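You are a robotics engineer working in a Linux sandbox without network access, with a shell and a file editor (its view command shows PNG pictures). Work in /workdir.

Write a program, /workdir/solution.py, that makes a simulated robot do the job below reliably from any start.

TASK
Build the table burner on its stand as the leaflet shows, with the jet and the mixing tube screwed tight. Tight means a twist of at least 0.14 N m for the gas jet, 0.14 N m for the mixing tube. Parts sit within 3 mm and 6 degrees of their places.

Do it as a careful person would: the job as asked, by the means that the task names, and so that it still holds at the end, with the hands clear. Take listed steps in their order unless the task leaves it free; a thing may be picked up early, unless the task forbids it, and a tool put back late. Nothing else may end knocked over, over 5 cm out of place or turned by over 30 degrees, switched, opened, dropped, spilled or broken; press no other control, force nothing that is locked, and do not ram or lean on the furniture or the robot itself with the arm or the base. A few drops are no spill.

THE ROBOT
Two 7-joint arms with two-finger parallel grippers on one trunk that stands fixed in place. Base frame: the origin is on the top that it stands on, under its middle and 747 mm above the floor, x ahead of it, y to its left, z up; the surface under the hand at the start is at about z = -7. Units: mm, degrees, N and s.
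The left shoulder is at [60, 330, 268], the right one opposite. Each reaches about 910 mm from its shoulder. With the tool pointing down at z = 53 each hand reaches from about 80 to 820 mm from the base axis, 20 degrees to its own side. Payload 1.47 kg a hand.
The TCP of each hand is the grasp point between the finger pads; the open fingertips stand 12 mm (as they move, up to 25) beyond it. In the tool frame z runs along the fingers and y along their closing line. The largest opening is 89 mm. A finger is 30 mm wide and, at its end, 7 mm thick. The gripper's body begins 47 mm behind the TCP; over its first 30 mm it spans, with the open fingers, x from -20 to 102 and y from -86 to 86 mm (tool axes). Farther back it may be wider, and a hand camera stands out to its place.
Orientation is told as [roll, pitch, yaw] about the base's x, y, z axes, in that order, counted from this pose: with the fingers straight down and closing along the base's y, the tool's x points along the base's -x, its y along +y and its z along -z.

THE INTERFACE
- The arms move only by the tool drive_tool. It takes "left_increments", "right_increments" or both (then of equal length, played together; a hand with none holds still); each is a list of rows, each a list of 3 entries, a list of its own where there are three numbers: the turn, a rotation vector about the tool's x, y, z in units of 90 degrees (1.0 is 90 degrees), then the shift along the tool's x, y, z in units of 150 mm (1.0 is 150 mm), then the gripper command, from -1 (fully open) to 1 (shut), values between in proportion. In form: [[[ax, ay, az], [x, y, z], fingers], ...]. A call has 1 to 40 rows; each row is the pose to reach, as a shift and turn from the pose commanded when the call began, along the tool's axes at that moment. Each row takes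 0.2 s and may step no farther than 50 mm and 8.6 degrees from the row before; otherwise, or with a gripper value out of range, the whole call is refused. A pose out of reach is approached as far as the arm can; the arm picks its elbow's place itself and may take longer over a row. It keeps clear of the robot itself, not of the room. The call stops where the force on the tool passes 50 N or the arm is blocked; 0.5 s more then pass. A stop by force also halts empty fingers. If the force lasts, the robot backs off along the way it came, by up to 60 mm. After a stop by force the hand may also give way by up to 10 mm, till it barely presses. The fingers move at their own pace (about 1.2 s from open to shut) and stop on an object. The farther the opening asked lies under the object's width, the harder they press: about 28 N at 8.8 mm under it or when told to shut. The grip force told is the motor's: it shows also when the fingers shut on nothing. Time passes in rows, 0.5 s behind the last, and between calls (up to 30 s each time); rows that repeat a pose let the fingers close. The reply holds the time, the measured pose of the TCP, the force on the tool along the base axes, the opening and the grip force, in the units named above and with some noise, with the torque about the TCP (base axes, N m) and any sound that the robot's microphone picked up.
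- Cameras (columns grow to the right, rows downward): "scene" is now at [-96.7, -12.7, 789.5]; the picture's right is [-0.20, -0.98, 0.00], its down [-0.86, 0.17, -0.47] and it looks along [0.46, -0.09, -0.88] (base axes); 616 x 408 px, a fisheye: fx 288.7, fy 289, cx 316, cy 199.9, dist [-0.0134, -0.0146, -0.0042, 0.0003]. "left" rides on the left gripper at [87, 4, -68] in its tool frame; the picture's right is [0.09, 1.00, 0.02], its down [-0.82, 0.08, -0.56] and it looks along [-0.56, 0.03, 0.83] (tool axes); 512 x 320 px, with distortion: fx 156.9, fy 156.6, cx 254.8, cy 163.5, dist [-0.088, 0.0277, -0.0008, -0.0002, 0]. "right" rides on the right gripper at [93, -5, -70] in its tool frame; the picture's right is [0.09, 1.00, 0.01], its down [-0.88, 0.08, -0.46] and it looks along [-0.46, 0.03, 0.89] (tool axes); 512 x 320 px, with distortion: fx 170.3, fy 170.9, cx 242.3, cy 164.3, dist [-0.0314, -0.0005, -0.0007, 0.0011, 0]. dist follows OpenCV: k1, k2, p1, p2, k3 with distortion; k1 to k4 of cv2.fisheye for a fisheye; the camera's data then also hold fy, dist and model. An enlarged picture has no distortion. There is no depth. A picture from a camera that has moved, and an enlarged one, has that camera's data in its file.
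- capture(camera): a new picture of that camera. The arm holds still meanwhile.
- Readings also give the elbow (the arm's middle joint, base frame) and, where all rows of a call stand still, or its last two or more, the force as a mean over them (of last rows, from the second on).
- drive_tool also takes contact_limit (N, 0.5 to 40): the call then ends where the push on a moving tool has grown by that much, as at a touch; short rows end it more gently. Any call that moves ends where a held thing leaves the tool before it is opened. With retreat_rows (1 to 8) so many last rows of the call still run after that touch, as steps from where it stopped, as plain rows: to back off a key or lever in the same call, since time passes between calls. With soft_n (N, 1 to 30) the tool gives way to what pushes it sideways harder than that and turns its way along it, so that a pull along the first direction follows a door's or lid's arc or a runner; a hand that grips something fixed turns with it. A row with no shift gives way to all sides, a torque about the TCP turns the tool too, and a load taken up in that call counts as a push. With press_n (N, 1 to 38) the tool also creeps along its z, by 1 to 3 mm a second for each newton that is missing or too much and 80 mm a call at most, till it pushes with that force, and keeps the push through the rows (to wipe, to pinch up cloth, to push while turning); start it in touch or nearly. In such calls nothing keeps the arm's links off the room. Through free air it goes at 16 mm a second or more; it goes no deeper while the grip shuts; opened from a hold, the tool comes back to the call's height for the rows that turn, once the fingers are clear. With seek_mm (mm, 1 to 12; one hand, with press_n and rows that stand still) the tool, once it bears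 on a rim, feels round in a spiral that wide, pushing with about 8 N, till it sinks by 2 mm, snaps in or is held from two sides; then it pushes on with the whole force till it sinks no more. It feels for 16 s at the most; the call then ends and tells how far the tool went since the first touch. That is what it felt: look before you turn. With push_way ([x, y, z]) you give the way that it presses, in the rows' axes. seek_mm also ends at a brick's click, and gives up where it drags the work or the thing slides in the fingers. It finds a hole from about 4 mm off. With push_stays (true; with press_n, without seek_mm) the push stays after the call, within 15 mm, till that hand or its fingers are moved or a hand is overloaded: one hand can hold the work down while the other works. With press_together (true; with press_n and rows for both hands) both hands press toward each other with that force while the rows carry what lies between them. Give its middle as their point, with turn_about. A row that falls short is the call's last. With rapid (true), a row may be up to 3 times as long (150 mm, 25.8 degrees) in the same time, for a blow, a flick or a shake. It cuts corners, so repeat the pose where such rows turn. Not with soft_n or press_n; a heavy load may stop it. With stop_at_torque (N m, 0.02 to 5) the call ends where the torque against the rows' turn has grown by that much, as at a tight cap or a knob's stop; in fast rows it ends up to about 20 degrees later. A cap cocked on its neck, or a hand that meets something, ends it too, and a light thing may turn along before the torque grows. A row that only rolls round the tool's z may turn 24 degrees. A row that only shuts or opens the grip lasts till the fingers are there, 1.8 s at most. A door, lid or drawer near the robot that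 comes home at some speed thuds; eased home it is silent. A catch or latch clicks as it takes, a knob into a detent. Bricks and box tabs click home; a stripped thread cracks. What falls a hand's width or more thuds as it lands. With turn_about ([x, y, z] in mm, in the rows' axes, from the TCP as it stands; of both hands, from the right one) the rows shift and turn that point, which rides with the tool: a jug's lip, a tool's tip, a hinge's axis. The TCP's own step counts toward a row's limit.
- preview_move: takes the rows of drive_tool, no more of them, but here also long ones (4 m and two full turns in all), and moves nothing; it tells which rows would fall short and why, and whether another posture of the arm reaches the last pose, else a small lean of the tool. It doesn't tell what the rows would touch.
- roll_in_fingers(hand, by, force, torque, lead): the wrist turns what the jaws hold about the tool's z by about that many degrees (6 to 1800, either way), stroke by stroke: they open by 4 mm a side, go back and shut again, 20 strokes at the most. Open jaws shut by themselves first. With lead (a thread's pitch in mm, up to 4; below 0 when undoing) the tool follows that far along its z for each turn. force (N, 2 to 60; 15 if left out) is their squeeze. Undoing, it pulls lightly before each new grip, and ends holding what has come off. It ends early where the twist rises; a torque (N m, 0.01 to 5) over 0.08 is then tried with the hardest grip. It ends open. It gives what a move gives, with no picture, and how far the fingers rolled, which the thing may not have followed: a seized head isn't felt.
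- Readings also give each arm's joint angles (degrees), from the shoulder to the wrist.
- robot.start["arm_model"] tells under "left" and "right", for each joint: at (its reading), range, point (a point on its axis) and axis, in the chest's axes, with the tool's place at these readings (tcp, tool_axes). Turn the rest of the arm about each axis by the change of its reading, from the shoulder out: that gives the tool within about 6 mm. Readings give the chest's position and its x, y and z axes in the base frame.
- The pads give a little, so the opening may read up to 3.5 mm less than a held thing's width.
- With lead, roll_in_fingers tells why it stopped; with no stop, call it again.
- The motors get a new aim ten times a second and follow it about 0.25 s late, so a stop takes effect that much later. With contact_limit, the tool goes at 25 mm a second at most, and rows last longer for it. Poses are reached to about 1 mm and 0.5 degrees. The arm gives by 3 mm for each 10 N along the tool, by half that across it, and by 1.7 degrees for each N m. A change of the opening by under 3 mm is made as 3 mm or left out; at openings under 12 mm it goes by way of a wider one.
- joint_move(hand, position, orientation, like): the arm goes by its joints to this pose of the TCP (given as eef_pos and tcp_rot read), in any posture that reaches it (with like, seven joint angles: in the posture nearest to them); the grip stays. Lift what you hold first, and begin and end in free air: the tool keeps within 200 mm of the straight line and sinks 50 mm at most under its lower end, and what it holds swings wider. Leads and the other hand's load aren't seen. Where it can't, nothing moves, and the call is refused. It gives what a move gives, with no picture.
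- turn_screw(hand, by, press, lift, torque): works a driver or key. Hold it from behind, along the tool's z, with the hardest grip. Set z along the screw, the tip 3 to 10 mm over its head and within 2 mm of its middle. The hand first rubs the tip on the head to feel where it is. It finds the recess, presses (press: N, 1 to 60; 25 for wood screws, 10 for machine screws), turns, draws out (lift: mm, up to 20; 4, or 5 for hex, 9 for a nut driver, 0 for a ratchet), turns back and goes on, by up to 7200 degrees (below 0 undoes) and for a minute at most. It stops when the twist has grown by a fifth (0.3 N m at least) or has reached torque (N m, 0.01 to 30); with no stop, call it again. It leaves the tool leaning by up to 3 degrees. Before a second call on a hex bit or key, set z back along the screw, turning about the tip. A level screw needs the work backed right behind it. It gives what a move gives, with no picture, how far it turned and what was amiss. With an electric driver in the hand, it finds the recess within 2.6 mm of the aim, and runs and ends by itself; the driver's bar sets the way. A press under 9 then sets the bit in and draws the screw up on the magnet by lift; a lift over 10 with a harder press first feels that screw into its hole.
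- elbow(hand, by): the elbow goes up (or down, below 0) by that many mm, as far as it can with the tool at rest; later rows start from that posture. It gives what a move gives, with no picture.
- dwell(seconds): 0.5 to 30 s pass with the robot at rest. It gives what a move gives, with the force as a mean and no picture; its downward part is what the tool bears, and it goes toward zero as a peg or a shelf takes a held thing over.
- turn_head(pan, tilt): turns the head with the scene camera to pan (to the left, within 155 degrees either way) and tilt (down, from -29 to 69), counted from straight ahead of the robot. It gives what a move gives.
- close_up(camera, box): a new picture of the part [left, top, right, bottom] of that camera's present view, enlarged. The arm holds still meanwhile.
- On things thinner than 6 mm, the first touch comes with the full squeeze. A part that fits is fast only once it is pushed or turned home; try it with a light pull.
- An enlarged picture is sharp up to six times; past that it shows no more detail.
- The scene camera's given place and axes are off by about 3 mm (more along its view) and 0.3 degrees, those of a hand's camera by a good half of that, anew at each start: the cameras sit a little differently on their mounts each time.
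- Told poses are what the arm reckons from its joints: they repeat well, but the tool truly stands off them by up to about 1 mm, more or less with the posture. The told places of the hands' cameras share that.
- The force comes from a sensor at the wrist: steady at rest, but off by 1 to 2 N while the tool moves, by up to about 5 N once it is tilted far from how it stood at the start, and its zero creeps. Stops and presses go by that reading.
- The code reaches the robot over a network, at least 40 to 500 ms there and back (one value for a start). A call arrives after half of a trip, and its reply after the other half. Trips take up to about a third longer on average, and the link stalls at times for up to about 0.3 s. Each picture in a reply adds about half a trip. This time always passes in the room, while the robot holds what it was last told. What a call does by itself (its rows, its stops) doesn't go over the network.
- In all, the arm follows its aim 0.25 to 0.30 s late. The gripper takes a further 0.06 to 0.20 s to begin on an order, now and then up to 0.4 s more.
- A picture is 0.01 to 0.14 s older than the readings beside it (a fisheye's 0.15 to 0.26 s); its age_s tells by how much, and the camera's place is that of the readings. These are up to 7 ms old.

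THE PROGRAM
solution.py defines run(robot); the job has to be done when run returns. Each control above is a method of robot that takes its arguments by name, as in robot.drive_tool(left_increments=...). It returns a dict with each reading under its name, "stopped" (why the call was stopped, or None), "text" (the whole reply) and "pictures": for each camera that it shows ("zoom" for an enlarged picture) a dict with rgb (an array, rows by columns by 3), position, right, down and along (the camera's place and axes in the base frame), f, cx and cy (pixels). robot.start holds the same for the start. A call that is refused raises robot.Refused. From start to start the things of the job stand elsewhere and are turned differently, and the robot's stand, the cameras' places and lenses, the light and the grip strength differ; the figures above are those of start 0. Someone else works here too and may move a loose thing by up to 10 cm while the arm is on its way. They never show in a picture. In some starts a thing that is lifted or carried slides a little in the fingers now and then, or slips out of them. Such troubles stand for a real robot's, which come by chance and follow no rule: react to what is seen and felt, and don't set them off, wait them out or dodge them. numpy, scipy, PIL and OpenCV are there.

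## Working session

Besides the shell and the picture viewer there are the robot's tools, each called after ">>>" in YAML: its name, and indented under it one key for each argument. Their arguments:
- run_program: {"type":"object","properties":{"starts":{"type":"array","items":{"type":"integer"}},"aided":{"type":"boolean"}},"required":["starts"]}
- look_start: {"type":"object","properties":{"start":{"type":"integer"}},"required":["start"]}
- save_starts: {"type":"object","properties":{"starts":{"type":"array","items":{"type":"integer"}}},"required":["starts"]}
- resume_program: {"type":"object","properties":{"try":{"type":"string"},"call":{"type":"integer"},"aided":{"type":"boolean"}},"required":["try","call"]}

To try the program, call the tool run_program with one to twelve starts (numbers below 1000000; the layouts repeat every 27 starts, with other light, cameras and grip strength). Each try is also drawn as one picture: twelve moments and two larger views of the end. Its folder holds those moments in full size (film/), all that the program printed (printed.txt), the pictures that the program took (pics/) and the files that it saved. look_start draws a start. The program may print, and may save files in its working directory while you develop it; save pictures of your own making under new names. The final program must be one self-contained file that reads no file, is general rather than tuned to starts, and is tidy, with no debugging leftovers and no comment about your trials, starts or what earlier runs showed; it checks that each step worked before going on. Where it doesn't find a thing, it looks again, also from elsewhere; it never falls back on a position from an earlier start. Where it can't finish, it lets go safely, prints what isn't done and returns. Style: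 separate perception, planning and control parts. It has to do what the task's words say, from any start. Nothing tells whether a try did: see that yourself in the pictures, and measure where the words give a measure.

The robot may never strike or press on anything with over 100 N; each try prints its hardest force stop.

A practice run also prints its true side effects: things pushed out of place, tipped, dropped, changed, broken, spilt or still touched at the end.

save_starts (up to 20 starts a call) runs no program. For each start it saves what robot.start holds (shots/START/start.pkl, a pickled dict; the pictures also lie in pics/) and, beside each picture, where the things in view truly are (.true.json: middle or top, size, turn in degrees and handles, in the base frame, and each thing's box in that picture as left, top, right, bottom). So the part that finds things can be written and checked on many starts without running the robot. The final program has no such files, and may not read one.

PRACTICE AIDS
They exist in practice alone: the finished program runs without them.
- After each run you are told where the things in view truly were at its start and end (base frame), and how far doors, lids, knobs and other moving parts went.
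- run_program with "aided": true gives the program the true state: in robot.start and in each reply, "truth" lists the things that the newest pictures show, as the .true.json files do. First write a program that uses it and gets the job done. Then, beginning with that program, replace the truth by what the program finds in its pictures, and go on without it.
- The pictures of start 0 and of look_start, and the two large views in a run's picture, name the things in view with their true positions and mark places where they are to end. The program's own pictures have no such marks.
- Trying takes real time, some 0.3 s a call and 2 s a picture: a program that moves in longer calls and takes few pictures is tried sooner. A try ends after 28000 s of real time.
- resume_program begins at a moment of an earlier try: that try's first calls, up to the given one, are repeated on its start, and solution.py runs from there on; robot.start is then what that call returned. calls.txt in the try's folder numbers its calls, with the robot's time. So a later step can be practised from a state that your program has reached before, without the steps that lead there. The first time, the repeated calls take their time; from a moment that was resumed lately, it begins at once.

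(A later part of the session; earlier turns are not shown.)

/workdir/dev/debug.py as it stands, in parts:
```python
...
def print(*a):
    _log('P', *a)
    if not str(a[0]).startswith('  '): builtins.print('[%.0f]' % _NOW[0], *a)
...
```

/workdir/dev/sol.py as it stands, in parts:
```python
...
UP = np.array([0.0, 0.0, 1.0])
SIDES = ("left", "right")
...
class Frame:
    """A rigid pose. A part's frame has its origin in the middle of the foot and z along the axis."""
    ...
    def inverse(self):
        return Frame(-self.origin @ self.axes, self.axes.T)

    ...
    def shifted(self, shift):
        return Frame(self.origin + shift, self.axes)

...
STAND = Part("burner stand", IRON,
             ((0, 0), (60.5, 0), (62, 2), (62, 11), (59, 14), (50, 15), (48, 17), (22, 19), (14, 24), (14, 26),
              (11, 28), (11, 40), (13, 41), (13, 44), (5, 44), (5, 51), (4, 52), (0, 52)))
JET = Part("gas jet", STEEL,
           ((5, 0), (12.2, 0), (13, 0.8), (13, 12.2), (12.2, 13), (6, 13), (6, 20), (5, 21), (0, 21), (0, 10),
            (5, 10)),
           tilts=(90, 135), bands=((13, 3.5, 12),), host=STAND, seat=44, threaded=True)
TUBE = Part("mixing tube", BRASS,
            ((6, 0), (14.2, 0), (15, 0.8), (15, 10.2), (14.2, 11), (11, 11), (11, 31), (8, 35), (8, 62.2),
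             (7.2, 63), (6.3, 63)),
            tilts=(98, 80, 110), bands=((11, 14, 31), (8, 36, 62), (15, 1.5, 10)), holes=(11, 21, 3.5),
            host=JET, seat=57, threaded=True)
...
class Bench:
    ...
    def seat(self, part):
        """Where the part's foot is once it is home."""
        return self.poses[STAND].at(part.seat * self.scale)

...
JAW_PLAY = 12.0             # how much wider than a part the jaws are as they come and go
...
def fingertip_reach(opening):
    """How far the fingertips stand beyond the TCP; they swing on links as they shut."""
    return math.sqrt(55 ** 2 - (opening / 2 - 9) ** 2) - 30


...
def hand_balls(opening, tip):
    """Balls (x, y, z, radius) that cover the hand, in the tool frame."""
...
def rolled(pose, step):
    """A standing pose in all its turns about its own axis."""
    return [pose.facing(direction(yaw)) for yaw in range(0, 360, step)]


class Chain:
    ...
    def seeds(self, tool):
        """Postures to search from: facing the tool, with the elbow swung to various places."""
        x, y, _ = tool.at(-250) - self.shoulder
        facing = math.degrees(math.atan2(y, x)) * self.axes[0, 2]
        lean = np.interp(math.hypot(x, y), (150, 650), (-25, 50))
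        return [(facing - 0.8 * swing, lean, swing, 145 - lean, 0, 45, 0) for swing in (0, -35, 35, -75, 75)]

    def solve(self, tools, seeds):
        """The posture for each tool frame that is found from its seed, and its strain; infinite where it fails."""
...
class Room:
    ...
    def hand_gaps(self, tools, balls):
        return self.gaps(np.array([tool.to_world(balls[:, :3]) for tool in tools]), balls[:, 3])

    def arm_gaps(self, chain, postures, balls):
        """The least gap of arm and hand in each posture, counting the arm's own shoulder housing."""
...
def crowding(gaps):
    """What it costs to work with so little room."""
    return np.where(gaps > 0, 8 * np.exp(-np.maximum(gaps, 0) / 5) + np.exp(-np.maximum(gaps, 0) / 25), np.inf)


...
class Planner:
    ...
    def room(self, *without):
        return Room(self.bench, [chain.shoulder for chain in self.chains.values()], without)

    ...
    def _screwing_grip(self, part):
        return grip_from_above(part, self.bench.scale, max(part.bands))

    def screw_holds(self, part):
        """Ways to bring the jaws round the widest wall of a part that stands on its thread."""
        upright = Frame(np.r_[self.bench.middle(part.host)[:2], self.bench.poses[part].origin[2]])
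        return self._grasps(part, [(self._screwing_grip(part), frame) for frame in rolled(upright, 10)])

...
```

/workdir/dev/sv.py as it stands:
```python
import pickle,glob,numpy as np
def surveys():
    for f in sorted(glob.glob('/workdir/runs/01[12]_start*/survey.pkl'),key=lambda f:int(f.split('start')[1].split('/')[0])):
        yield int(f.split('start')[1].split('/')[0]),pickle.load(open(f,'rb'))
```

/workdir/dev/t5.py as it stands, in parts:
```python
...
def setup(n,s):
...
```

```bash
cd /workdir/runs/019_start72; ls | head -20; grep -n " P " log.txt | head -30; grep -n "GRASPS\|FIND\|LOC\| T \|ANY" log.txt | sed -n 40,140p | cut -c1-200
```

```text
calls.txt
film
film.png
log.txt
pics
printed.txt
rec.pkl
solution.py
106:[ 268] P Setback: the left hand was stopped: stopped in row 5 (left hand): the held thing left the tool; the commanded pose is now the measured one.
137:[ 328] P Setback: the jaws missed the mixing tube.
166:[ 382] P Setback: the jaws missed the mixing tube.
308:[ 558] P Setback: neither arm can get at the mixing tube.
318:[ 579] P Setback: neither arm can get at the mixing tube.
325:[ 595] P Setback: neither arm can get at the mixing tube.
332:[ 610] P Setback: neither arm can get at the mixing tube.
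339:[ 626] P Setback: neither arm can get at the mixing tube.
346:[ 642] P Setback: neither arm can get at the mixing tube.
347:[ 648] P Not done: mixing tube, air shutter, pierced gallery, clay burner head, tall mantle, glass chimney.
69:[ 124]  LOC12 inspect_mouth burner stand score 0.64 foot [186.53 111.27  -8.43] d [ 0.69  0.87 -0.28] az 116 tilt 0.1 dang 0.1
71:[ 127]   T gas jet [186.0, 110.0, 62.0] tilt 1
73:[ 130]   T burner stand [186.0, 110.0, 20.0] tilt 0
74:[ 130]   T gas jet [186.0, 110.0, 54.0] tilt 0
77:[ 134]  LOC13 inspect_seat gas jet score 0.86 foot [186.21 111.33  42.69] d [0.33 0.89 5.16] az -170 tilt 0.3 dang 0.3
80:[ 140]  LOC14 inspect_seat gas jet score 0.85 foot [186.37 111.25  42.43] d [0.54 0.84 4.9 ] az 99 tilt 0.1 dang 0.1
83:[ 186]   T gas jet [186.0, 110.0, 51.0] tilt 0
85:[ 232]   T gas jet [186.0, 110.0, 50.0] tilt 0
87:[ 234]  LOC15 inspect_seat gas jet score 0.79 foot [186.64 111.82  39.12] d [0.81 1.24 1.59] az -92 tilt 0.8 dang 0.8
90:[ 239]  GRASPS mixing tube 36 9.2s left cost 13.3 w 22.8 slant 111 lean 12 camup -0.2 fit False [26.86  0.   12.73]
92:[ 255]  LOC16 inspect mixing tube score 0.76 foot [441.88 454.68   8.82] d [ 1.94 -0.68  0.62] az -134 tilt 97.9 dang 0.7
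93:[ 255]  ANY 0.76 [441.87 454.67   8.8 ] az -134 tilt 97.9
97:[ 259]  LOC17 inspect mixing tube score 0.76 foot [441.68 454.87   8.87] d [-0.21  0.2   0.03] az -134 tilt 97.9 dang 0.0
98:[ 259]  ANY 0.76 [441.68 454.87   8.87] az -134 tilt 97.9
103:[ 266]   T mixing tube [422.0, 434.0, 7.0] tilt 94
105:[ 268]   T mixing tube [418.0, 432.0, 6.0] tilt 98
110:[ 278]  FIND mixing tube [439.39 455.36   8.75] az -134 tilt 98.9 0.43 5.1s
112:[ 288]  LOC18 review_burner burner stand score 0.82 foot [185.59 110.12  -8.  ] d [-0.21 -0.34  0.14] az -37 tilt 0.1 dang 0.1
113:[ 288]  LOC19 inspect_seat mixing tube score 0.19 foot [188.52 111.39  42.89] d [ 1.38  1.71 -8.17] az 164 tilt 2.8 dang 2.8
114:[ 288]  LOC20 inspect_seat gas jet score 0.88 foot [185.95 109.84  38.32] d [ 0.26 -0.23  0.79] az 155 tilt 0.6 dang 0.6
117:[ 298]  LOC21 inspect mixing tube score 0.76 foot [441.68 454.88   8.54] d [ 2.12 -0.44  0.37] az -134 tilt 97.9 dang 1.1
118:[ 298]  ANY 0.76 [441.68 454.92   8.62] az -134 tilt 97.9
121:[ 298]  GRASPS mixing tube 33 8.0s left cost 12.3 w 22.8 slant 110 lean 12 camup -0.2 fit False [26.97  0.   13.01]
123:[ 313]  LOC22 inspect mixing tube score 0.76 foot [441.39 454.56   8.51] d [-0.25 -0.36 -0.04] az -134 tilt 97.9 dang 0.1
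124:[ 313]  ANY 0.76 [441.39 454.56   8.5 ] az -134 tilt 97.9
128:[ 317]  LOC23 inspect mixing tube score 0.78 foot [441.16 454.72   8.79] d [-0.25  0.18  0.28] az -134 tilt 97.9 dang 0.1
129:[ 317]  ANY 0.77 [441.16 454.72   8.79] az -134 tilt 97.9
134:[ 324]   T mixing tube [419.0, 432.0, 5.0] tilt 98
141:[ 341]  LOC24 review_burner burner stand score 0.82 foot [185.27 109.76  -8.19] d [-0.3  -0.38 -0.05] az -36 tilt 0.1 dang 0.1
142:[ 341]  LOC25 inspect_seat mixing tube score 0.19 foot [188.38 111.1   42.8 ] d [ 1.28  1.57 -8.28] az 173 tilt 3.2 dang 3.2
143:[ 341]  LOC26 inspect_seat gas jet score 0.89 foot [185.82 109.41  38.36] d [ 0.43 -0.3   0.83] az 157 tilt 0.7 dang 0.7
146:[ 352]  LOC27 inspect mixing tube score 0.73 foot [441.8  454.64   7.98] d [ 0.57 -0.04 -0.65] az -134 tilt 97.6 dang 0.3
147:[ 352]  ANY 0.73 [441.79 454.74   8.18] az -134 tilt 97.6
150:[ 352]  GRASPS mixing tube 35 8.6s left cost 12.3 w 22.8 slant 110 lean 12 camup -0.2 fit False [27.    0.   13.11]
152:[ 368]  LOC28 inspect mixing tube score 0.74 foot [441.45 454.34   8.17] d [-0.29 -0.35  0.18] az -134 tilt 97.6 dang 0.1
153:[ 368]  ANY 0.74 [441.45 454.34   8.17] az -134 tilt 97.6
157:[ 372]  LOC29 inspect mixing tube score 0.78 foot [441.37 454.51   8.22] d [-0.11  0.2   0.03] az -134 tilt 97.7 dang 0.1
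158:[ 372]  ANY 0.78 [441.37 454.51   8.22] az -134 tilt 97.7
163:[ 378]   T mixing tube [418.0, 432.0, 5.0] tilt 98
170:[ 396]  LOC30 review_burner burner stand score 0.81 foot [185.46 109.97  -8.14] d [0.23 0.19 0.01] az -21 tilt 0.1 dang 0.1
171:[ 396]  LOC31 inspect_seat mixing tube score 0.20 foot [186.85 105.9   45.53] d [ 0.31 -2.   -5.58] az 118 tilt 4.1 dang 4.1
172:[ 396]  LOC32 inspect_seat gas jet score 0.89 foot [185.77 109.73  38.22] d [ 0.2 -0.2  0.7] az 162 tilt 0.6 dang 0.6
175:[ 407]  LOC33 inspect mixing tube score 0.73 foot [441.7  454.72   7.73] d [ 0.38  0.17 -0.46] az -134 tilt 97.6 dang 0.1
176:[ 407]  ANY 0.73 [441.7  454.72   7.73] az -134 tilt 97.6
179:[ 407]  GRASPS mixing tube 35 8.1s left cost 12.3 w 22.8 slant 110 lean 12 camup -0.2 fit False [27.    0.   13.12]
181:[ 422]  LOC34 inspect mixing tube score 0.74 foot [441.25 454.38   7.92] d [-0.38 -0.41  0.17] az -134 tilt 97.6 dang 0.2
182:[ 422]  ANY 0.74 [441.25 454.38   7.92] az -134 tilt 97.6
186:[ 426]  LOC35 inspect mixing tube score 0.77 foot [441.16 454.67   8.2 ] d [-0.11  0.31  0.25] az -134 tilt 97.7 dang 0.1
187:[ 426]  ANY 0.77 [441.16 454.67   8.2 ] az -134 tilt 97.7
192:[ 432]   T mixing tube [420.0, 434.0, 5.0] tilt 98
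194:[ 435]   T mixing tube [420.0, 434.0, 55.0] tilt 97
196:[ 438]   T mixing tube [339.0, 434.0, 164.0] tilt 97
198:[ 438]   T mixing tube [340.0, 434.0, 164.0] tilt 97
200:[ 443]   T mixing tube [352.0, 226.0, 159.0] tilt 97
203:[ 445]   T mixing tube [353.0, 226.0, 159.0] tilt 97
206:[ 450]   T mixing tube [331.0, 29.0, 48.0] tilt 96
209:[ 451]   T mixing tube [331.0, 29.0, 49.0] tilt 96
211:[ 452]  LOC36 inspect_grip mixing tube score 0.78 foot [324.76  -4.48  50.73] d [ 0.1  -2.17 -2.12] az 81 tilt 95.6 dang 2.6
216:[ 456]   T mixing tube [330.0, 31.0, 11.0] tilt 98
218:[ 459]   T mixing tube [331.0, 31.0, 5.0] tilt 98
221:[ 463]  GRASPS mixing tube 43 7.1s left cost 7.2 w 22.8 slant 35 lean 63 camup 0.9 fit False [ 3.4   0.   40.08]
224:[ 477]  LOC37 inspect mixing tube score 0.80 foot [324.93  -2.11   8.86] d [ 0.64 -0.31  0.07] az 80 tilt 97.7 dang 0.3
225:[ 477]  ANY 0.79 [324.93  -2.1    8.87] az 80 tilt 97.7
229:[ 481]  LOC38 inspect mixing tube score 0.83 foot [324.68  -1.83   9.18] d [-0.27  0.3   0.43] az 80 tilt 97.5 dang 0.2
230:[ 481]  ANY 0.83 [324.68  -1.82   9.19] az 80 tilt 97.5
235:[ 488]   T mixing tube [331.0, 31.0, 6.0] tilt 97
237:[ 490]   T mixing tube [331.0, 31.0, 55.0] tilt 97
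239:[ 494]   T mixing tube [346.0, 84.0, 63.0] tilt 58
242:[ 498]   T mixing tube [361.0, 90.0, 70.0] tilt 1
245:[ 499]   T mixing tube [361.0, 90.0, 71.0] tilt 1
247:[ 501]  LOC39 inspect_grip mixing tube score 0.67 foot [360.67  89.84  36.71] d [ 0.36 -0.4  -0.56] az -116 tilt 0.8 dang 0.6
252:[ 505]   T mixing tube [360.0, 91.0, 31.0] tilt 1
254:[ 508]   T mixing tube [360.0, 90.0, 26.0] tilt 0
257:[ 512]  GRASPS mixing tube 66 0.2s right cost 1.1 w 22.8 slant 0 lean 0 camup 0.0 fit True [ 0.    0.   39.48]
260:[ 519]  LOC40 inspect mixing tube score 0.68 foot [360.91  90.88  -8.66] d [ 1.22  1.1  -0.7 ] az -129 tilt 0.2 dang 0.2
261:[ 519]  ANY 0.67 [360.91  90.9   -8.59] az -131 tilt 0.2
265:[ 524]  LOC41 inspect mixing tube score 0.75 foot [360.85  90.96  -8.44] d [-0.05  0.13  0.23] az -146 tilt 0.1 dang 0.1
266:[ 524]  ANY 0.74 [360.85  90.96  -8.44] az -146 tilt 0.1
272:[ 533]   T mixing tube [360.0, 90.0, 76.0] tilt 0
274:[ 536]   T mixing tube [265.0, 105.0, 149.0] tilt 4
277:[ 538]   T mixing tube [266.0, 106.0, 150.0] tilt 4
279:[ 538]   T mixing tube [265.0, 106.0, 150.0] tilt 4
281:[ 541]   T mixing tube [185.0, 109.0, 117.0] tilt 0
284:[ 543]   T mixing tube [185.0, 110.0, 119.0] tilt 0
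286:[ 544]   T mixing tube [185.0, 109.0, 119.0] tilt 0
287:[ 544]  LOC42 inspect_grip mixing tube score 0.49 foot [185.17 109.88  84.21] d [ 0.07 -0.55 -0.65] az -50 tilt 0.8 dang 0.9
291:[ 544]  LOC43 inspect_mouth gas jet score 0.80 foot [185.92 111.56  38.03] d [0.53 1.49 0.5 ] az -54 tilt 0.7 dang 0.7
293:[ 547]   T mixing tube [185.0, 111.0, 106.0] tilt 1
294:[ 547]  LOC44 inspect_grip mixing tube score 0.53 foot [185.88 111.47  71.35] d [0.11 0.09 0.53] az 113 tilt 0.2 dang 0.3
298:[ 547]  LOC45 inspect_mouth gas jet score 0.85 foot [186.17 111.29  37.95] d [0.73 1.25 0.42] az -73 tilt 0.4 dang 0.4
300:[ 550]   T mixing tube [186.0, 111.0, 97.0] tilt 1
302:[ 553]   T mixing tube [186.0, 110.0, 90.0] tilt 0
305:[ 558]  LOC46 inspect_seat mixing tube score 0.72 foot [186.14 111.22  55.49] d [0.59 1.33 4.47] az 139 tilt 0.2 dang 0.2
313:[ 576]  LOC47 review_burner burner stand score 0.75 foot [185.61 109.77  -8.17] d [ 0.15 -0.2  -0.02] az 34 tilt 0.0 dang 0.0
314:[ 576]  LOC48 inspect_seat mixing tube score 0.87 foot [185.65 109.73  55.6 ] d [0.   0.01 4.57] az 127 tilt 0.1 dang 0.1
320:[ 591]  LOC49 review_burner burner stand score 0.75 foot [185.52 109.91  -8.05] d [-0.07  0.13  0.1 ] az -15 tilt 0.0 dang 0.0
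321:[ 591]  LOC50 inspect_seat mixing tube score 0.87 foot [185.62 109.82  55.86] d [ 0.08 -0.04  4.84] az 117 tilt 0.1 dang 0.1
327:[ 607]  LOC51 review_burner burner stand score 0.75 foot [185.53 109.81  -8.05] d [ 0.02 -0.1   0.09] az -18 tilt 0.0 dang 0.0
328:[ 607]  LOC52 inspect_seat mixing tube score 0.87 foot [185.56 109.74  55.72] d [-0.02 -0.02  4.69] az 138 tilt 0.1 dang 0.1
334:[ 622]  LOC53 review_burner burner stand score 0.75 foot [185.41 110.06  -8.06] d [-0.1   0.25  0.09] az -44 tilt 0.0 dang 0.0
335:[ 622]  LOC54 inspect_seat mixing tube score 0.86 foot [185.45 109.97  55.72] d [-0.04 -0.03  4.69] az 138 tilt 0.2 dang 0.2
```

```bash
cd /workdir/runs/019_start72; sed -n 88,140p log.txt | cut -c1-260; echo; sed -n 186,197p log.txt | cut -c1-260; echo;  sed -n 300,325p log.txt | cut -c1-260; grep -n FIND log.txt | cut -c1-200
```

```text
[ 237]   . joint r  [401.9, -155.8, 365.5] [16.0, 4.5, -150.8] F [0.0, -0.1, 0.0] w 40.9 0.0 q [ 37 -21   0 117 -17  82  11] dq 2
[ 239]   . joint r  [324.0, -486.6, 321.6] [-0.5, -2.2, 172.0] F [0.1, -0.2, 0.0] w 40.9 0.0 q [ 32 -48 -41 128 -28  94   9] dq 3
[ 239]  GRASPS mixing tube 36 9.2s left cost 13.3 w 22.8 slant 111 lean 12 camup -0.2 fit False [26.86  0.   12.73]
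[ 254]   . joint l  [435.2, 450.7, 106.6] [-0.2, -11.9, -133.3] F [-0.2, -0.2, 0.2] w 88.7 0.1 q [-16   4  -4 132   7  55  22] dq 5
[ 255]  LOC16 inspect mixing tube score 0.76 foot [441.88 454.68   8.82] d [ 1.94 -0.68  0.62] az -134 tilt 97.9 dang 0.7
[ 255]  ANY 0.76 [441.87 454.67   8.8 ] az -134 tilt 97.9
[ 255]  HOLES 0.97 az 146 tilt 38.5
[ 255]  HOLES 0.20 az 141 tilt 62.1
[ 259]   . drive l  [431.4, 443.9, 66.9] [0.1, -12.9, -133.7] F [0.0, -0.3, 0.4] w 34.4 0.0 
[ 259]  LOC17 inspect mixing tube score 0.76 foot [441.68 454.87   8.87] d [-0.21  0.2   0.03] az -134 tilt 97.9 dang 0.0
[ 259]  ANY 0.76 [441.68 454.87   8.87] az -134 tilt 97.9
[ 259]  HOLES 0.98 az 146 tilt 38.9
[ 259]  HOLES 0.23 az -135 tilt 7.9
[ 264]   . drive l {'contact_limit': 4} [426.0, 437.9, 27.5] [0.1, -12.9, -133.7] F [-0.1, -0.3, 0.2] w 34.4 0.1 
[ 266]   . drive l  [426.2, 437.6, 27.8] [0.1, -12.8, -133.7] F [0.1, -0.2, 0.3] w 22.4 28.3 
[ 266]   T mixing tube [422.0, 434.0, 7.0] tilt 94
[ 268]   . drive l  [425.9, 437.6, 72.7] [0.2, -12.5, -133.7] F [-0.2, -0.1, 0.0] w 15.2 0.1  stopped in row 5 (left hand): the held thing left the tool
[ 268]   T mixing tube [418.0, 432.0, 6.0] tilt 98
[ 268] P Setback: the left hand was stopped: stopped in row 5 (left hand): the held thing left the tool; the commanded pose is now the measured one.
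[ 272]   . drive l  [425.9, 437.6, 72.7] [0.2, -12.6, -133.7] F [0.0, -0.3, 0.0] w 34.4 0.0 
[ 274]   . drive l  [433.2, 445.4, 121.9] [0.2, -12.6, -133.7] F [-0.1, -0.3, -0.1] w 34.4 0.0 
[ 278]   . joint l  [324.0, 486.5, 321.6] [0.0, -2.1, -161.3] F [-0.1, -0.4, 0.0] w 34.4 0.0 q [ 32 -48 -41 128 -28  94  20] dq 3
[ 278]  FIND mixing tube [439.39 455.36   8.75] az -134 tilt 98.9 0.43 5.1s
[ 287]   . joint l  [211.9, 93.4, 169.5] [-0.1, -0.2, 149.9] F [-0.1, -0.2, -0.1] w 34.4 0.1 q [ 58 -35  -1 158   0  57  28] dq 1
[ 288]  LOC18 review_burner burner stand score 0.82 foot [185.59 110.12  -8.  ] d [-0.21 -0.34  0.14] az -37 tilt 0.1 dang 0.1
[ 288]  LOC19 inspect_seat mixing tube score 0.19 foot [188.52 111.39  42.89] d [ 1.38  1.71 -8.17] az 164 tilt 2.8 dang 2.8
[ 288]  LOC20 inspect_seat gas jet score 0.88 foot [185.95 109.84  38.32] d [ 0.26 -0.23  0.79] az 155 tilt 0.6 dang 0.6
[ 292]   . joint l  [323.9, 486.8, 321.3] [0.1, -2.1, -155.9] F [0.0, -0.6, 0.1] w 34.4 0.1 q [ 35 -50 -42 128 -30  95  28] dq 0
[ 297]   . joint l  [418.0, 463.6, 143.1] [-0.2, -0.2, -90.0] F [0.0, -0.1, 0.2] w 34.4 0.2 q [-20 -10  -1 142   0  48  69] dq 1
[ 298]  LOC21 inspect mixing tube score 0.76 foot [441.68 454.88   8.54] d [ 2.12 -0.44  0.37] az -134 tilt 97.9 dang 1.1
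[ 298]  ANY 0.76 [441.68 454.92   8.62] az -134 tilt 97.9
[ 298]  HOLES 0.94 az 148 tilt 32.7
[ 298]  HOLES 0.38 az 137 tilt 83.9
[ 298]  GRASPS mixing tube 33 8.0s left cost 12.3 w 22.8 slant 110 lean 12 camup -0.2 fit False [26.97  0.   13.01]
[ 312]   . joint l  [437.0, 449.7, 106.9] [0.1, -12.2, -134.0] F [0.1, -0.2, 0.1] w 34.4 0.0 q [-18   4  -2 132   7  55  21] dq 3
[ 313]  LOC22 inspect mixing tube score 0.76 foot [441.39 454.56   8.51] d [-0.25 -0.36 -0.04] az -134 tilt 97.9 dang 0.1
[ 313]  ANY 0.76 [441.39 454.56   8.5 ] az -134 tilt 97.9
[ 313]  HOLES 0.96 az 148 tilt 33.6
[ 313]  HOLES 0.19 az 141 tilt 61.0
[ 317]   . drive l  [430.9, 444.3, 66.6] [0.0, -12.2, -133.9] F [-0.1, -0.2, 0.1] w 34.4 0.0 
[ 317]  LOC23 inspect mixing tube score 0.78 foot [441.16 454.72   8.79] d [-0.25  0.18  0.28] az -134 tilt 97.9 dang 0.1
[ 317]  ANY 0.77 [441.16 454.72   8.79] az -134 tilt 97.9
[ 317]  HOLES 0.98 az 148 tilt 33.1
[ 317]  HOLES 0.18 az 141 tilt 60.5
[ 322]   . drive l {'contact_limit': 4} [425.0, 437.4, 27.5] [0.0, -11.5, -133.9] F [-0.1, -0.2, 0.0] w 34.4 0.0 
[ 324]   . drive l  [425.2, 437.5, 27.7] [0.0, -11.5, -133.9] F [0.2, -0.2, 0.4] w 29.6 27.7 
[ 324]   T mixing tube [419.0, 432.0, 5.0] tilt 98
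[ 325]   . drive l  [425.2, 437.5, 27.7] [0.0, -11.5, -133.9] F [-0.1, -0.3, 0.1] w 35.1 0.1 
[ 328]   . drive l  [434.8, 447.5, 95.8] [0.0, -11.5, -133.9] F [-0.3, -0.3, -0.1] w 35.1 0.1 
[ 328] P Setback: the jaws missed the mixing tube.
[ 332]   . drive l  [442.3, 455.2, 145.3] [0.0, -11.4, -133.9] F [-0.1, -0.4, -0.1] w 35.1 0.1 
[ 336]   . joint l  [324.1, 487.0, 321.8] [-0.1, -1.9, -161.1] F [0.0, -0.2, 0.1] w 35.1 0.1 q [ 32 -48 -40 128 -28  93  20] dq 3
[ 340]   . joint l  [211.4, 93.2, 169.1] [-0.2, -0.1, 149.9] F [0.0, -0.3, 0.3] w 35.1 0.0 q [ 58 -35  -1 158  -1  57  28] dq 1

[ 426]  LOC35 inspect mixing tube score 0.77 foot [441.16 454.67   8.2 ] d [-0.11  0.31  0.25] az -134 tilt 97.7 dang 0.1
[ 426]  ANY 0.77 [441.16 454.67   8.2 ] az -134 tilt 97.7
[ 426]  HOLES 0.97 az 149 tilt 30.6
[ 426]  HOLES 0.21 az -110 tilt 8.4
[ 430]   . drive l {'contact_limit': 4} [424.0, 437.5, 26.4] [0.3, -12.1, -133.4] F [0.1, -0.3, 0.3] w 35.1 0.0 
[ 432]   . drive l  [424.4, 437.4, 26.9] [0.3, -12.0, -133.4] F [-1.0, -1.4, 3.5] w 22.0 27.3 
[ 432]   T mixing tube [420.0, 434.0, 5.0] tilt 98
[ 435]   . drive l  [424.8, 438.0, 76.2] [0.0, -12.3, -133.3] F [0.0, -0.4, -1.2] w 22.0 27.4 
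[ 435]   T mixing tube [420.0, 434.0, 55.0] tilt 97
[ 438]   . drive l  [344.3, 437.9, 185.9] [0.0, -12.3, -133.4] F [0.2, -0.5, -1.0] w 22.0 28.1 
[ 438]   T mixing tube [339.0, 434.0, 164.0] tilt 97
[ 438]  CARRIED [-2. -0.  2.  0.  1. -0. -1.]

[ 550]   T mixing tube [186.0, 111.0, 97.0] tilt 1
[ 553]   . drive r {'contact_limit': 3} [185.7, 111.0, 94.3] [0.1, -0.8, -50.1] F [0.0, 0.7, -2.7] w 22.8 27.1  stopped in row 10 (right hand): TOUCH; the commanded pose now lies on the row's line, as far along as the tool got
[ 553]   T mixing tube [186.0, 110.0, 90.0] tilt 0
[ 555]   . drive r  [185.7, 111.4, 94.6] [0.1, -0.8, -50.1] F [-0.2, 0.4, 0.2] w 35.1 0.0 
[ 558]   . drive r  [184.9, 112.0, 185.0] [0.2, -0.8, -50.1] F [0.1, 0.3, 0.1] w 35.1 0.0 
[ 558]  LOC46 inspect_seat mixing tube score 0.72 foot [186.14 111.22  55.49] d [0.59 1.33 4.47] az 139 tilt 0.2 dang 0.2
[ 558]  HOLES 0.84 az 111 tilt 90.2
[ 558]  HOLES 0.33 az 77 tilt 90.1
[ 558] P Setback: neither arm can get at the mixing tube.
[ 564]   . drive r  [184.9, 112.5, 234.4] [0.1, -0.8, -50.0] F [-0.1, 0.5, 0.1] w 35.1 0.1 
[ 567]   . joint r  [408.6, -185.2, 390.1] [16.9, -26.6, -100.0] F [-0.1, 0.6, 0.2] w 35.1 0.0 q [  5 -19  30 111 -22  90 -50] dq 1
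[ 570]   . joint r  [323.6, -486.8, 321.3] [-2.3, -0.8, -131.5] F [-0.1, 0.5, 0.1] w 35.1 0.2 q [ 33 -48 -41 128 -29  94 -47] dq 2
[ 574]   . joint l  [211.4, 92.9, 168.9] [-0.2, 0.0, 150.0] F [0.0, -0.2, 0.3] w 34.8 0.1 q [ 55 -35   2 158   1  57  26] dq 2
[ 576]  LOC47 review_burner burner stand score 0.75 foot [185.61 109.77  -8.17] d [ 0.15 -0.2  -0.02] az 34 tilt 0.0 dang 0.0
[ 576]  LOC48 inspect_seat mixing tube score 0.87 foot [185.65 109.73  55.6 ] d [0.   0.01 4.57] az 127 tilt 0.1 dang 0.1
[ 576]  HOLES 0.97 az -70 tilt 89.9
[ 576]  HOLES 0.28 az -21 tilt 89.9
[ 579]   . joint l  [324.4, 487.1, 321.5] [0.1, -2.2, -156.8] F [0.0, -0.5, 0.4] w 34.8 0.0 q [ 35 -50 -42 128 -30  95  26] dq 0
[ 579] P Setback: neither arm can get at the mixing tube.
[ 589]   . joint l  [212.3, 93.1, 169.6] [-0.1, -0.1, 150.2] F [0.0, -0.3, 0.1] w 34.8 0.0 q [ 56 -35   2 158   1  57  27] dq 1
[ 591]  LOC49 review_burner burner stand score 0.75 foot [185.52 109.91  -8.05] d [-0.07  0.13  0.1 ] az -15 tilt 0.0 dang 0.0
[ 591]  LOC50 inspect_seat mixing tube score 0.87 foot [185.62 109.82  55.86] d [ 0.08 -0.04  4.84] az 117 tilt 0.1 dang 0.1
[ 591]  HOLES 0.96 az -70 tilt 89.9
[ 591]  HOLES 0.34 az -21 tilt 89.9
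[ 595]   . joint l  [324.4, 486.0, 322.0] [-0.1, -2.0, -156.9] F [0.0, -0.3, 0.1] w 34.8 0.1 q [ 36 -51 -42 128 -30  95  27] dq 1
[ 595] P Setback: neither arm can get at the mixing tube.
3:[   7]  FIND pierced gallery [351.86 311.    -3.46] az -138 tilt 0.1 0.70 0.7s
4:[   7]  FIND mixing tube [444.89 455.6   11.3 ] az -134 tilt 98.2 0.44 7.8s
5:[   7]  FIND board ring [ 229.64 -126.42    3.68] az -15 tilt 0.2 0.50 0.5s
6:[   7]  FIND air shutter [188.91 226.4   -6.93] az 127 tilt 0.1 0.62 0.6s
7:[   7]  FIND tall mantle [258.52 -98.62   4.76] az 168 tilt 0.2 0.68 0.6s
8:[   7]  FIND clay burner head [ 278.54 -183.56    5.27] az -168 tilt 0.1 0.67 0.5s
9:[   7]  FIND gas jet [209.72 300.74   5.26] az 126 tilt 0.0 0.65 0.5s
10:[   7]  FIND board peg [283.06 425.77   5.26] az 124 tilt 0.0 0.64 0.4s
11:[   7]  FIND glass chimney [ 364.14 -223.57    1.08] az 146 tilt 0.5 0.61 0.7s
31:[  75]  FIND pierced gallery [346.69 310.53  -4.96] az -123 tilt 0.2 0.69 0.6s
32:[  75]  FIND mixing tube [439.86 455.36   8.61] az -134 tilt 98.6 0.45 6.5s
33:[  75]  FIND board ring [ 225.92 -126.67    0.3 ] az -18 tilt 0.2 0.57 0.4s
34:[  75]  FIND air shutter [184.7  226.46  -9.66] az 83 tilt 0.1 0.65 0.4s
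35:[  75]  FIND tall mantle [254.47 -98.83   2.24] az 134 tilt 0.0 0.72 0.4s
36:[  75]  FIND clay burner head [ 274.74 -183.91    2.4 ] az -131 tilt 0.0 0.67 0.4s
37:[  75]  FIND gas jet [205.65 301.05   2.22] az 74 tilt 0.0 0.65 0.5s
38:[  75]  FIND board peg [278.72 426.05   2.11] az 110 tilt 0.0 0.66 0.3s
39:[  75]  FIND glass chimney [ 359.15 -223.15    0.  ] az 90 tilt 0.2 0.64 0.6s
110:[ 278]  FIND mixing tube [439.39 455.36   8.75] az -134 tilt 98.9 0.43 5.1s
```

View /workdir/runs/019_start72/film.png

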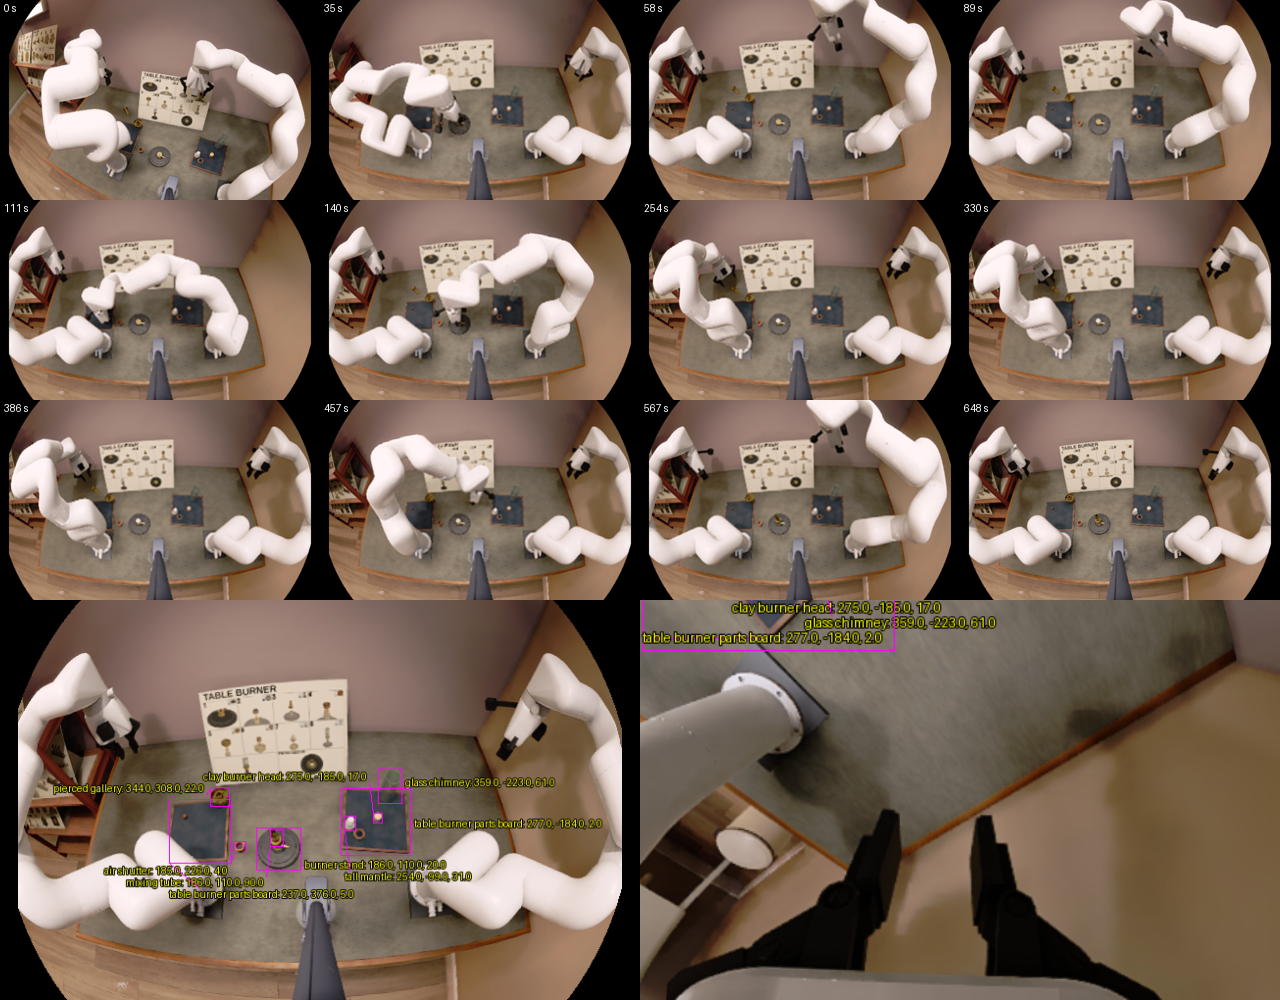

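```bash
cd /workdir/dev; cat t6.py; cat ed.py; cat base.py | head -60; ls ../shots | tr '\n' ' '; grep CAL ../runs/019_start72/log.txt
```

```text
# planner chain simulation: layouts' own poses (mode 0) or random drops (mode 1)
from t5 import *
def chain(b,P,q,part):
    out=[];q0=dict(q)
    for k in range(5):
        t=time.time();ms=P.grasps(part);t=time.time()-t
        m=None
        for c in ms[:8]:
            try: P.route(c.side,c.posture,hand_balls(89,12));m=c;break
            except Setback: pass
        if m is None: out.append(f'NONE({len(ms)})');break
        ew='E' if abs(m.grip.in_hand.axis[1])>.3 else ''
        out.append(f'{m.side[0]}{ew} c{m.cost:.1f} w{m.grip.width:.0f} s{angle_between(m.grip.in_hand.axis,-UP):.0f} l{angle_between(m.goal.axis,-UP)*np.sign(m.goal.axes[2,0]+1e-3):.0f} {t:.0f}s')
        if m.grip.for_fitting: break
        q[m.side]=m.posture
        sd=P.set_downs(m.side,m.grip)
        if not sd: out.append('NOSD');break
        b.poses[part]=sd[0].goal@m.grip.in_hand;q[m.side]=sd[0].posture
        out[-1]+=f' >{angle_between(b.poses[part].axis,UP):.0f}({sd[0].cost:.1f})'
    else: out.append('LOOP')
    q.update(q0);return ' | '.join(out)
if __name__=='__main__':
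  rng=np.random.default_rng(int(sys.argv[1]))
  for n,s in itertools.islice(surveys(),int(sys.argv[1]),None,2):
    b,P,q=setup(n,s)
    if sys.argv[2]=='0':
      for part in BUILD_ORDER:
        if not is_standing(b.poses[part]): print(n,part.name[-7:],chain(b,P,q,part),flush=True)
        b.poses[part]=Frame(b.seat(part));b.built.append(part)
    else:
        i=rng.integers(7);part=BUILD_ORDER[i];so=b.solid(part)
        for p in BUILD_ORDER[:i]: b.poses[p]=Frame(b.seat(p));b.built.append(p)
        while 1:
            tilt=rng.choice(part.tilts+((180,) if part is SHUTTER else ()));a=direction(rng.uniform(0,360),tilt)
            c=np.array([rng.uniform(120,600),rng.uniform(-550,550),0.]);c[2]=b.ground(c)+so.depth_under_middle(a)+.3
            pose=so.centred(c,a)
            if P.room(part).gaps(solid_balls(so,pose.shifted(2*UP))[None,:,:3],0)[0]>0: break
        b.poses[part]=pose
        print(n,part.name[-7:],c,tilt,chain(b,P,q,part),flush=True)
def edit(p,*pairs):
    p='/workdir/dev/'+p
    s=open(p).read()
    for a,b in pairs:
        assert s.count(a)==1,(p,a,s.count(a))
        s=s.replace(a,b)
    open(p,'w').write(s)
def between(p,a,b,new):
    p='/workdir/dev/'+p
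    s=open(p).read(); i=s.index(a); j=s.index(b,i) if b else len(s)
    open(p,'w').write(s[:i]+new+s[j:])
import math, time, pickle
import numpy as np, cv2
from scipy.spatial.transform import Rotation as Rot
R0=np.array([[-1.,0,0],[0,1,0],[0,0,-1]])
def rpy2R(rpy): return Rot.from_euler('xyz',rpy,degrees=True).as_matrix()@R0
def R2rpy(R): return Rot.from_matrix(R@R0.T).as_euler('xyz',degrees=True)
def project(pic,P):
    P=np.atleast_2d(np.asarray(P,float))-np.asarray(pic['position'])
    x=P@np.asarray(pic['right']);y=P@np.asarray(pic['down']);z=P@np.asarray(pic['along'])
    a,b=x/z,y/z
    d=pic.get('dist');m=pic.get('model')
    if d is not None and m=='fisheye':
        r=np.hypot(a,b)+1e-12;t=np.arctan(r);td=t*(1+d[0]*t**2+d[1]*t**4+d[2]*t**6+d[3]*t**8);a,b=a*td/r,b*td/r
    elif d is not None:
        r2=a*a+b*b;k=1+d[0]*r2+d[1]*r2**2+d[4]*r2**3
        a,b=a*k+2*d[2]*a*b+d[3]*(r2+2*a*a),b*k+d[2]*(r2+2*b*b)+2*d[3]*a*b
    return np.c_[pic['cx']+pic['f']*a,pic['cy']+pic.get('fy',pic['f'])*b]
class Arm:
    def __init__(s,robot,side):
        s.r=robot;s.side=side;s.g=-1;s.upd(robot.start)
    def upd(s,rep):
        s.rep=rep;s.p=np.array(rep[s.side+'_eef_pos']);s.R=rpy2R(rep[s.side+'_tcp_rot'])
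    def move(s,p,R=None,g=None,step=45,astep=8,hold=0,**kw):
        R=s.R if R is None else R
        if g is not None: s.g=g
        d=s.R.T@(np.asarray(p,float)-s.p);w=Rot.from_matrix(s.R.T@R).as_rotvec(degrees=True)
        n=max(1,math.ceil(np.linalg.norm(d)/step),math.ceil(np.linalg.norm(w)/astep))
        rows=[[list(map(float,w*k/n/90)),list(map(float,d*k/n/150)),s.g] for k in range(1,n+1)]
        rows+=[rows[-1]]*hold
        rep=s.r.drive_tool(**{s.side+'_increments':rows},**kw);s.upd(rep);return rep
def cam_in_tool(robot,side):
    pic=robot.start['pictures'][side];p=np.array(robot.start[side+'_eef_pos']);R=rpy2R(robot.start[side+'_tcp_rot'])
    return R.T@(pic['position']-p), R.T@np.c_[pic['right'],pic['down'],pic['along']], pic
def present(arm):
    t,C,pic=arm.cam
    d=dict(pic);d['position']=arm.p+arm.R@t;A=arm.R@C;d['right'],d['down'],d['along']=A.T
    return d
def zoom(robot,cam,pic,P,rad):
    c=project(pic,P)[0]
    h=rad*pic['f']/np.dot(np.array(P)-pic['position'],pic['along'])
    H,W=pic['rgb'].shape[:2]
    box=[c[0]-h,c[1]-h,c[0]+h,c[1]+h]
    box=[int(max(0,box[0])),int(max(0,box[1])),int(min(W,box[2])),int(min(H,box[3]))]
    r=robot.close_up(camera=cam,box=box)
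    z=r['pictures']['zoom']

    return z
def short(r,side):
    return f"t={r['time']} p={r[side+'_eef_pos']} rot={r[side+'_tcp_rot']} F={r[side+'_ft_force']} T={r[side+'_torque']} w={r[side+'_grip_width']} gf={r[side+'_grasp_force']} stop={r['stopped']}"
def gcmd(w): return float(np.clip(1-2*w/89,-1,1))
def preview(A,poses):
    rows=[]
    for p,R in poses:
        d=A.R.T@(np.asarray(p,float)-A.p);w=Rot.from_matrix(A.R.T@R).as_rotvec(degrees=True)
        rows.append([list(map(float,w/90)),list(map(float,d/150)),A.g])
    t=time.time()
    r=A.r.preview_move(**{A.side+'_increments':rows})
    return r,time.time()-t
def ext(w): return 25.0-55+math.sqrt(55**2-(w/2-9)**2)
def tail(r): return r['text'].split('head pan')[1].split('\n',1)[-1] if 'head pan' in r['text'] else r['text']
0 1 10 11 12 13 14 15 16 17 18 19 2 20 21 22 23 24 25 26 27 28 29 3 30 31 32 33 34 35 36 37 38 39 4 5 6 7 8 9 [  75]  CAL [185.83 110.43  18.84] scale 1.0381 [-0.57  0.06  0.05] [ 0.3  -0.87 -0.82] miss 0.64
```

```bash
cd /workdir/dev; cat t5.py; cat > t8.py <<'EOF'
from t5 import *
for n,s in surveys():
    if n not in (18,): continue
    b,P,q=setup(n,s)
    b.scale=1.0381
    for p in (JET,): b.poses[p]=Frame(b.seat(p)+0.8*UP);b.built.append(p)
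    for dz in (0,1,2,3,4,4.5,5,6):
        b.poses[TUBE]=Frame(b.seat(TUBE)+dz*UP)
        for jz in (0,0.8,1.6,2.4):
            b.poses[JET]=Frame(b.seat(JET)+jz*UP)
            ms=P.screw_holds(TUBE)
            print(dz,jz,len(ms),ms and round(ms[0].cost,1))
EOF
export OMP_NUM_THREADS=1 OPENBLAS_NUM_THREADS=1; python3 t8.py
```

```text
from sol import *
from sv import surveys
import time,pickle,sys
np.set_printoptions(precision=0,suppress=True,linewidth=200)
GT=pickle.load(open('gt.pkl','rb'))
def setup(n,s):
    v=View(stitch(s['z4']));T={t['name']:t for t in s['truth']}
    b=Bench();b.scale=T['burner stand']['size'][0]/124;b.table=T['burner stand']['foot_top_z'][0]
    L=T['table burner leaflet'];b.leaflet=Slab(Frame(np.r_[L['centre'][:2],b.table],turn_about(UP,L['yaw']+90)),L['size'][1],L['size'][0])
    b.boards=[Slab(Frame(np.r_[B['centre'][:2],b.table],turn_about(UP,B['yaw'])),200*b.scale,200*b.scale) for B in [x for x in s['truth'] if 'board' in x['name']][-2:]]
    off=np.r_[(GT[n,STAND.name][0]-T['burner stand']['centre'])[:2],0]
    S=Survey(v,b)
    for part in (STAND,)+BUILD_ORDER:
        t=T[part.name];a=GT[n,part.name][1];a=direction(math.degrees(math.atan2(a[1],a[0])),t['tilt']);so=b.solid(part);c=np.array(t['centre'],float)
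        lvl=c[2]-so.depth_under_middle(a)-b.table
        if abs(lvl)<2: c[2]-=lvl
        elif abs(lvl-10*b.scale)<2: c[2]-=lvl-10*b.scale
        b.poses[part]=so.centred(c,a);S.account_for(part,Frame.along(*GT[n,part.name]))
    for part in (RING,PEG): b.poses[part]=max(S.sightings(part,[0]),key=lambda x:x.score).pose.shifted(-off)
    st=s['start'];ch={sd:Chain(st['arm_model'][sd],Frame(np.array(st['chest position']))) for sd in SIDES}
    q={sd:np.array(s[sd][sd+'_joint angles']) for sd in SIDES}
    return b,Planner(b,ch,q.get),q
if __name__=='__main__':
  for n,s in itertools.islice(surveys(),int(sys.argv[1]),None,2):
    b,P,q=setup(n,s);line=[]
    for part in BUILD_ORDER:
        t0=time.time();m=next(iter(P.grasps(part)),None);t1=time.time()
        if m is None: print(n,part.name,'NONE',round(t1-t0,1));continue
        rs=[]
        if 1:
            try: r=len(P.route(m.side,m.posture,hand_balls(89,12)))
            except Setback: r='X'
        old=dict(b.poses);b.built=list(BUILD_ORDER[:BUILD_ORDER.index(part)])
        f=P.fittings(m.side,m.grip) if m.grip.for_fitting else P.set_downs(m.side,m.grip)
        sw=P.in_the_sweep(part) if part.threaded else []
        b.poses[part]=Frame(b.seat(part))
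        sh=f' sh{P.screw_holds(part)[0].cost:.1f}' if part.threaded else ''
        b.built.append(part)
        if sw: print(n,part.name,'SWEEP',[p.name for p in sw])
        if m.grip.for_fitting and m.cost<5.5 and r!='X' and f: line.append(f'{m.side[0]}{m.cost:.1f}/{f[0].cost:.1f}{sh}');continue
        sd=f[0]
        print(n,part.name[-7:],m.side[0],f'cost {m.cost:.1f} fit {m.grip.for_fitting:d} w {m.grip.width:.0f} slant {angle_between(m.grip.in_hand.axis,-UP):.0f} tilt {angle_between(m.goal.axis,-UP):.0f} camup {m.goal.axes[2,0]:.1f}','route',r,f'sd {sd.cost:.1f} {angle_between((sd.goal@m.grip.in_hand).axis,UP):.0f} t {t1-t0:.1f}')
    if n<4: print(n,*line)
```

```bash
cd /workdir/dev; cat sv.py | head -30; export OMP_NUM_THREADS=1 OPENBLAS_NUM_THREADS=1; python3 - <<'EOF'
from t5 import *
print([n for n,s in surveys()])
EOF
```

```text
import pickle,glob,numpy as np
def surveys():
    for f in sorted(glob.glob('/workdir/runs/01[12]_start*/survey.pkl'),key=lambda f:int(f.split('start')[1].split('/')[0])):
        yield int(f.split('start')[1].split('/')[0]),pickle.load(open(f,'rb'))
[0, 1, 3, 4, 5, 6, 7, 8, 9, 10, 11, 13, 42, 43, 45, 46, 47, 49, 50, 51, 52, 53]
```

```bash
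cd /workdir/dev; sed -i 's/(18,)/(45,)/' t8.py; export OMP_NUM_THREADS=1 OPENBLAS_NUM_THREADS=1; python3 t8.py
```

```text
0 0 3 11.5
0 0.8 3 11.5
0 1.6 3 11.6
0 2.4 3 11.6
1 0 3 11.2
1 0.8 3 11.3
1 1.6 3 11.4
1 2.4 3 11.5
2 0 3 11.0
2 0.8 3 11.1
2 1.6 3 11.2
2 2.4 3 11.3
3 0 2 10.9
3 0.8 2 11.0
3 1.6 2 11.1
3 2.4 2 11.2
4 0 0 []
4 0.8 0 []
4 1.6 0 []
4 2.4 0 []
4.5 0 0 []
4.5 0.8 0 []
4.5 1.6 0 []
4.5 2.4 0 []
5 0 0 []
5 0.8 0 []
5 1.6 0 []
5 2.4 0 []
6 0 0 []
6 0.8 0 []
6 1.6 0 []
6 2.4 0 []
```

```bash
cd /workdir/dev; cat > t8.py <<'EOF'
from t5 import *
np.set_printoptions(precision=1)
for n,s in surveys():
    if n not in (45,): continue
    b,P,q=setup(n,s)
    print(b.scale,b.poses[STAND].origin)
    b.scale=1.0381
    for p in (JET,): b.poses[p]=Frame(b.seat(p)+0.8*UP);b.built.append(p)
    b.poses[TUBE]=Frame(b.seat(TUBE)+4.5*UP)
    g=P._screwing_grip(TUBE);print(g.width,g.in_hand.origin)
    balls=hand_balls(g.width+JAW_PLAY,fingertip_reach(g.width))
    goals=[f@g.in_hand.inverse() for f in rolled(b.poses[TUBE],10)]
    R=P.room(TUBE)
    print(R.hand_gaps(goals,balls))
    print(R.hand_gaps([g.shifted(80*UP) for g in goals],balls))
    for side in SIDES:
        ch=P.chains[side]
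        for dz in (0,60,90,120):
            gs=[g.shifted(dz*UP) for g in goals]
            q_,st=ch.solve([g for g in gs for k in range(5)],[s for g in gs for s in ch.seeds(g)])
            gp=R.arm_gaps(ch,q_,balls[balls[:,3]>0])
            k=np.argmin(st+crowding(gp))
            print(side,dz,np.isfinite(st).sum(),(np.isfinite(st)&(gp>0)).sum(),q_[k],st[k],gp[k])
EOF
export OMP_NUM_THREADS=1 OPENBLAS_NUM_THREADS=1; python3 t8.py
```

```text
1.0403225806451613 [186. 111.  -7.]
31.143 [ 0.   0.  26.2]
[10.1 10.1 10.1 10.1 10.1 10.1 10.1 10.1 10.1 10.1 10.1 10.1 10.1 10.1 10.1 10.1 10.1 10.1 10.1 10.1 10.1 10.1 10.1 10.1 10.1 10.1 10.1 10.1 10.1 10.1 10.1 10.1 10.1 10.1 10.1 10.1]
[60.  60.  60.  60.  60.  60.  60.  60.  60.  60.  60.  60.  60.  60.  60.  60.  57.9 43.7 31.1 20.9 14.2 11.6 13.5 19.6 29.2 41.5 55.4 60.  60.  60.  60.  60.  60.  60.  60.  60. ]
left 0 155 31 [  3.  -57.   65.9 165.8  58.7  63.6 117.5] 1.4658018961823915 13.400765787435489
left 60 157 157 [ 59.9 -39.6   0.3 165.4   0.2  54.2  59.9] 0.6648784374429484 21.990535607208756
left 90 155 155 [ 59.9 -42.7   0.2 161.9   0.1  60.8  50. ] 0.5679850891189734 42.42429136075225
left 120 157 157 [ 60.  -44.7   0.1 157.9   0.1  66.8  40. ] 0.4873912393314045 47.59658389570666
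right 0 158 62 [  7.4  28.7  68.8 127.9 -37.4  47.4  10.9] 1.0427837855185922 45.05437834192578
right 60 156 62 [ -1.   18.6  78.2 126.  -23.2  52.4 101.3] 1.3997473425793145 35.06242625342267
right 90 157 31 [ -5.7  10.4  82.1 124.3 -12.7  54.9 133.6] 2.073359356367269 18.22195237815413
right 120 147 23 [162.2  -8.7 -85.6 121.7 -10.1  59.4 -98.1] 3.3427308527777226 14.645745720090531
```

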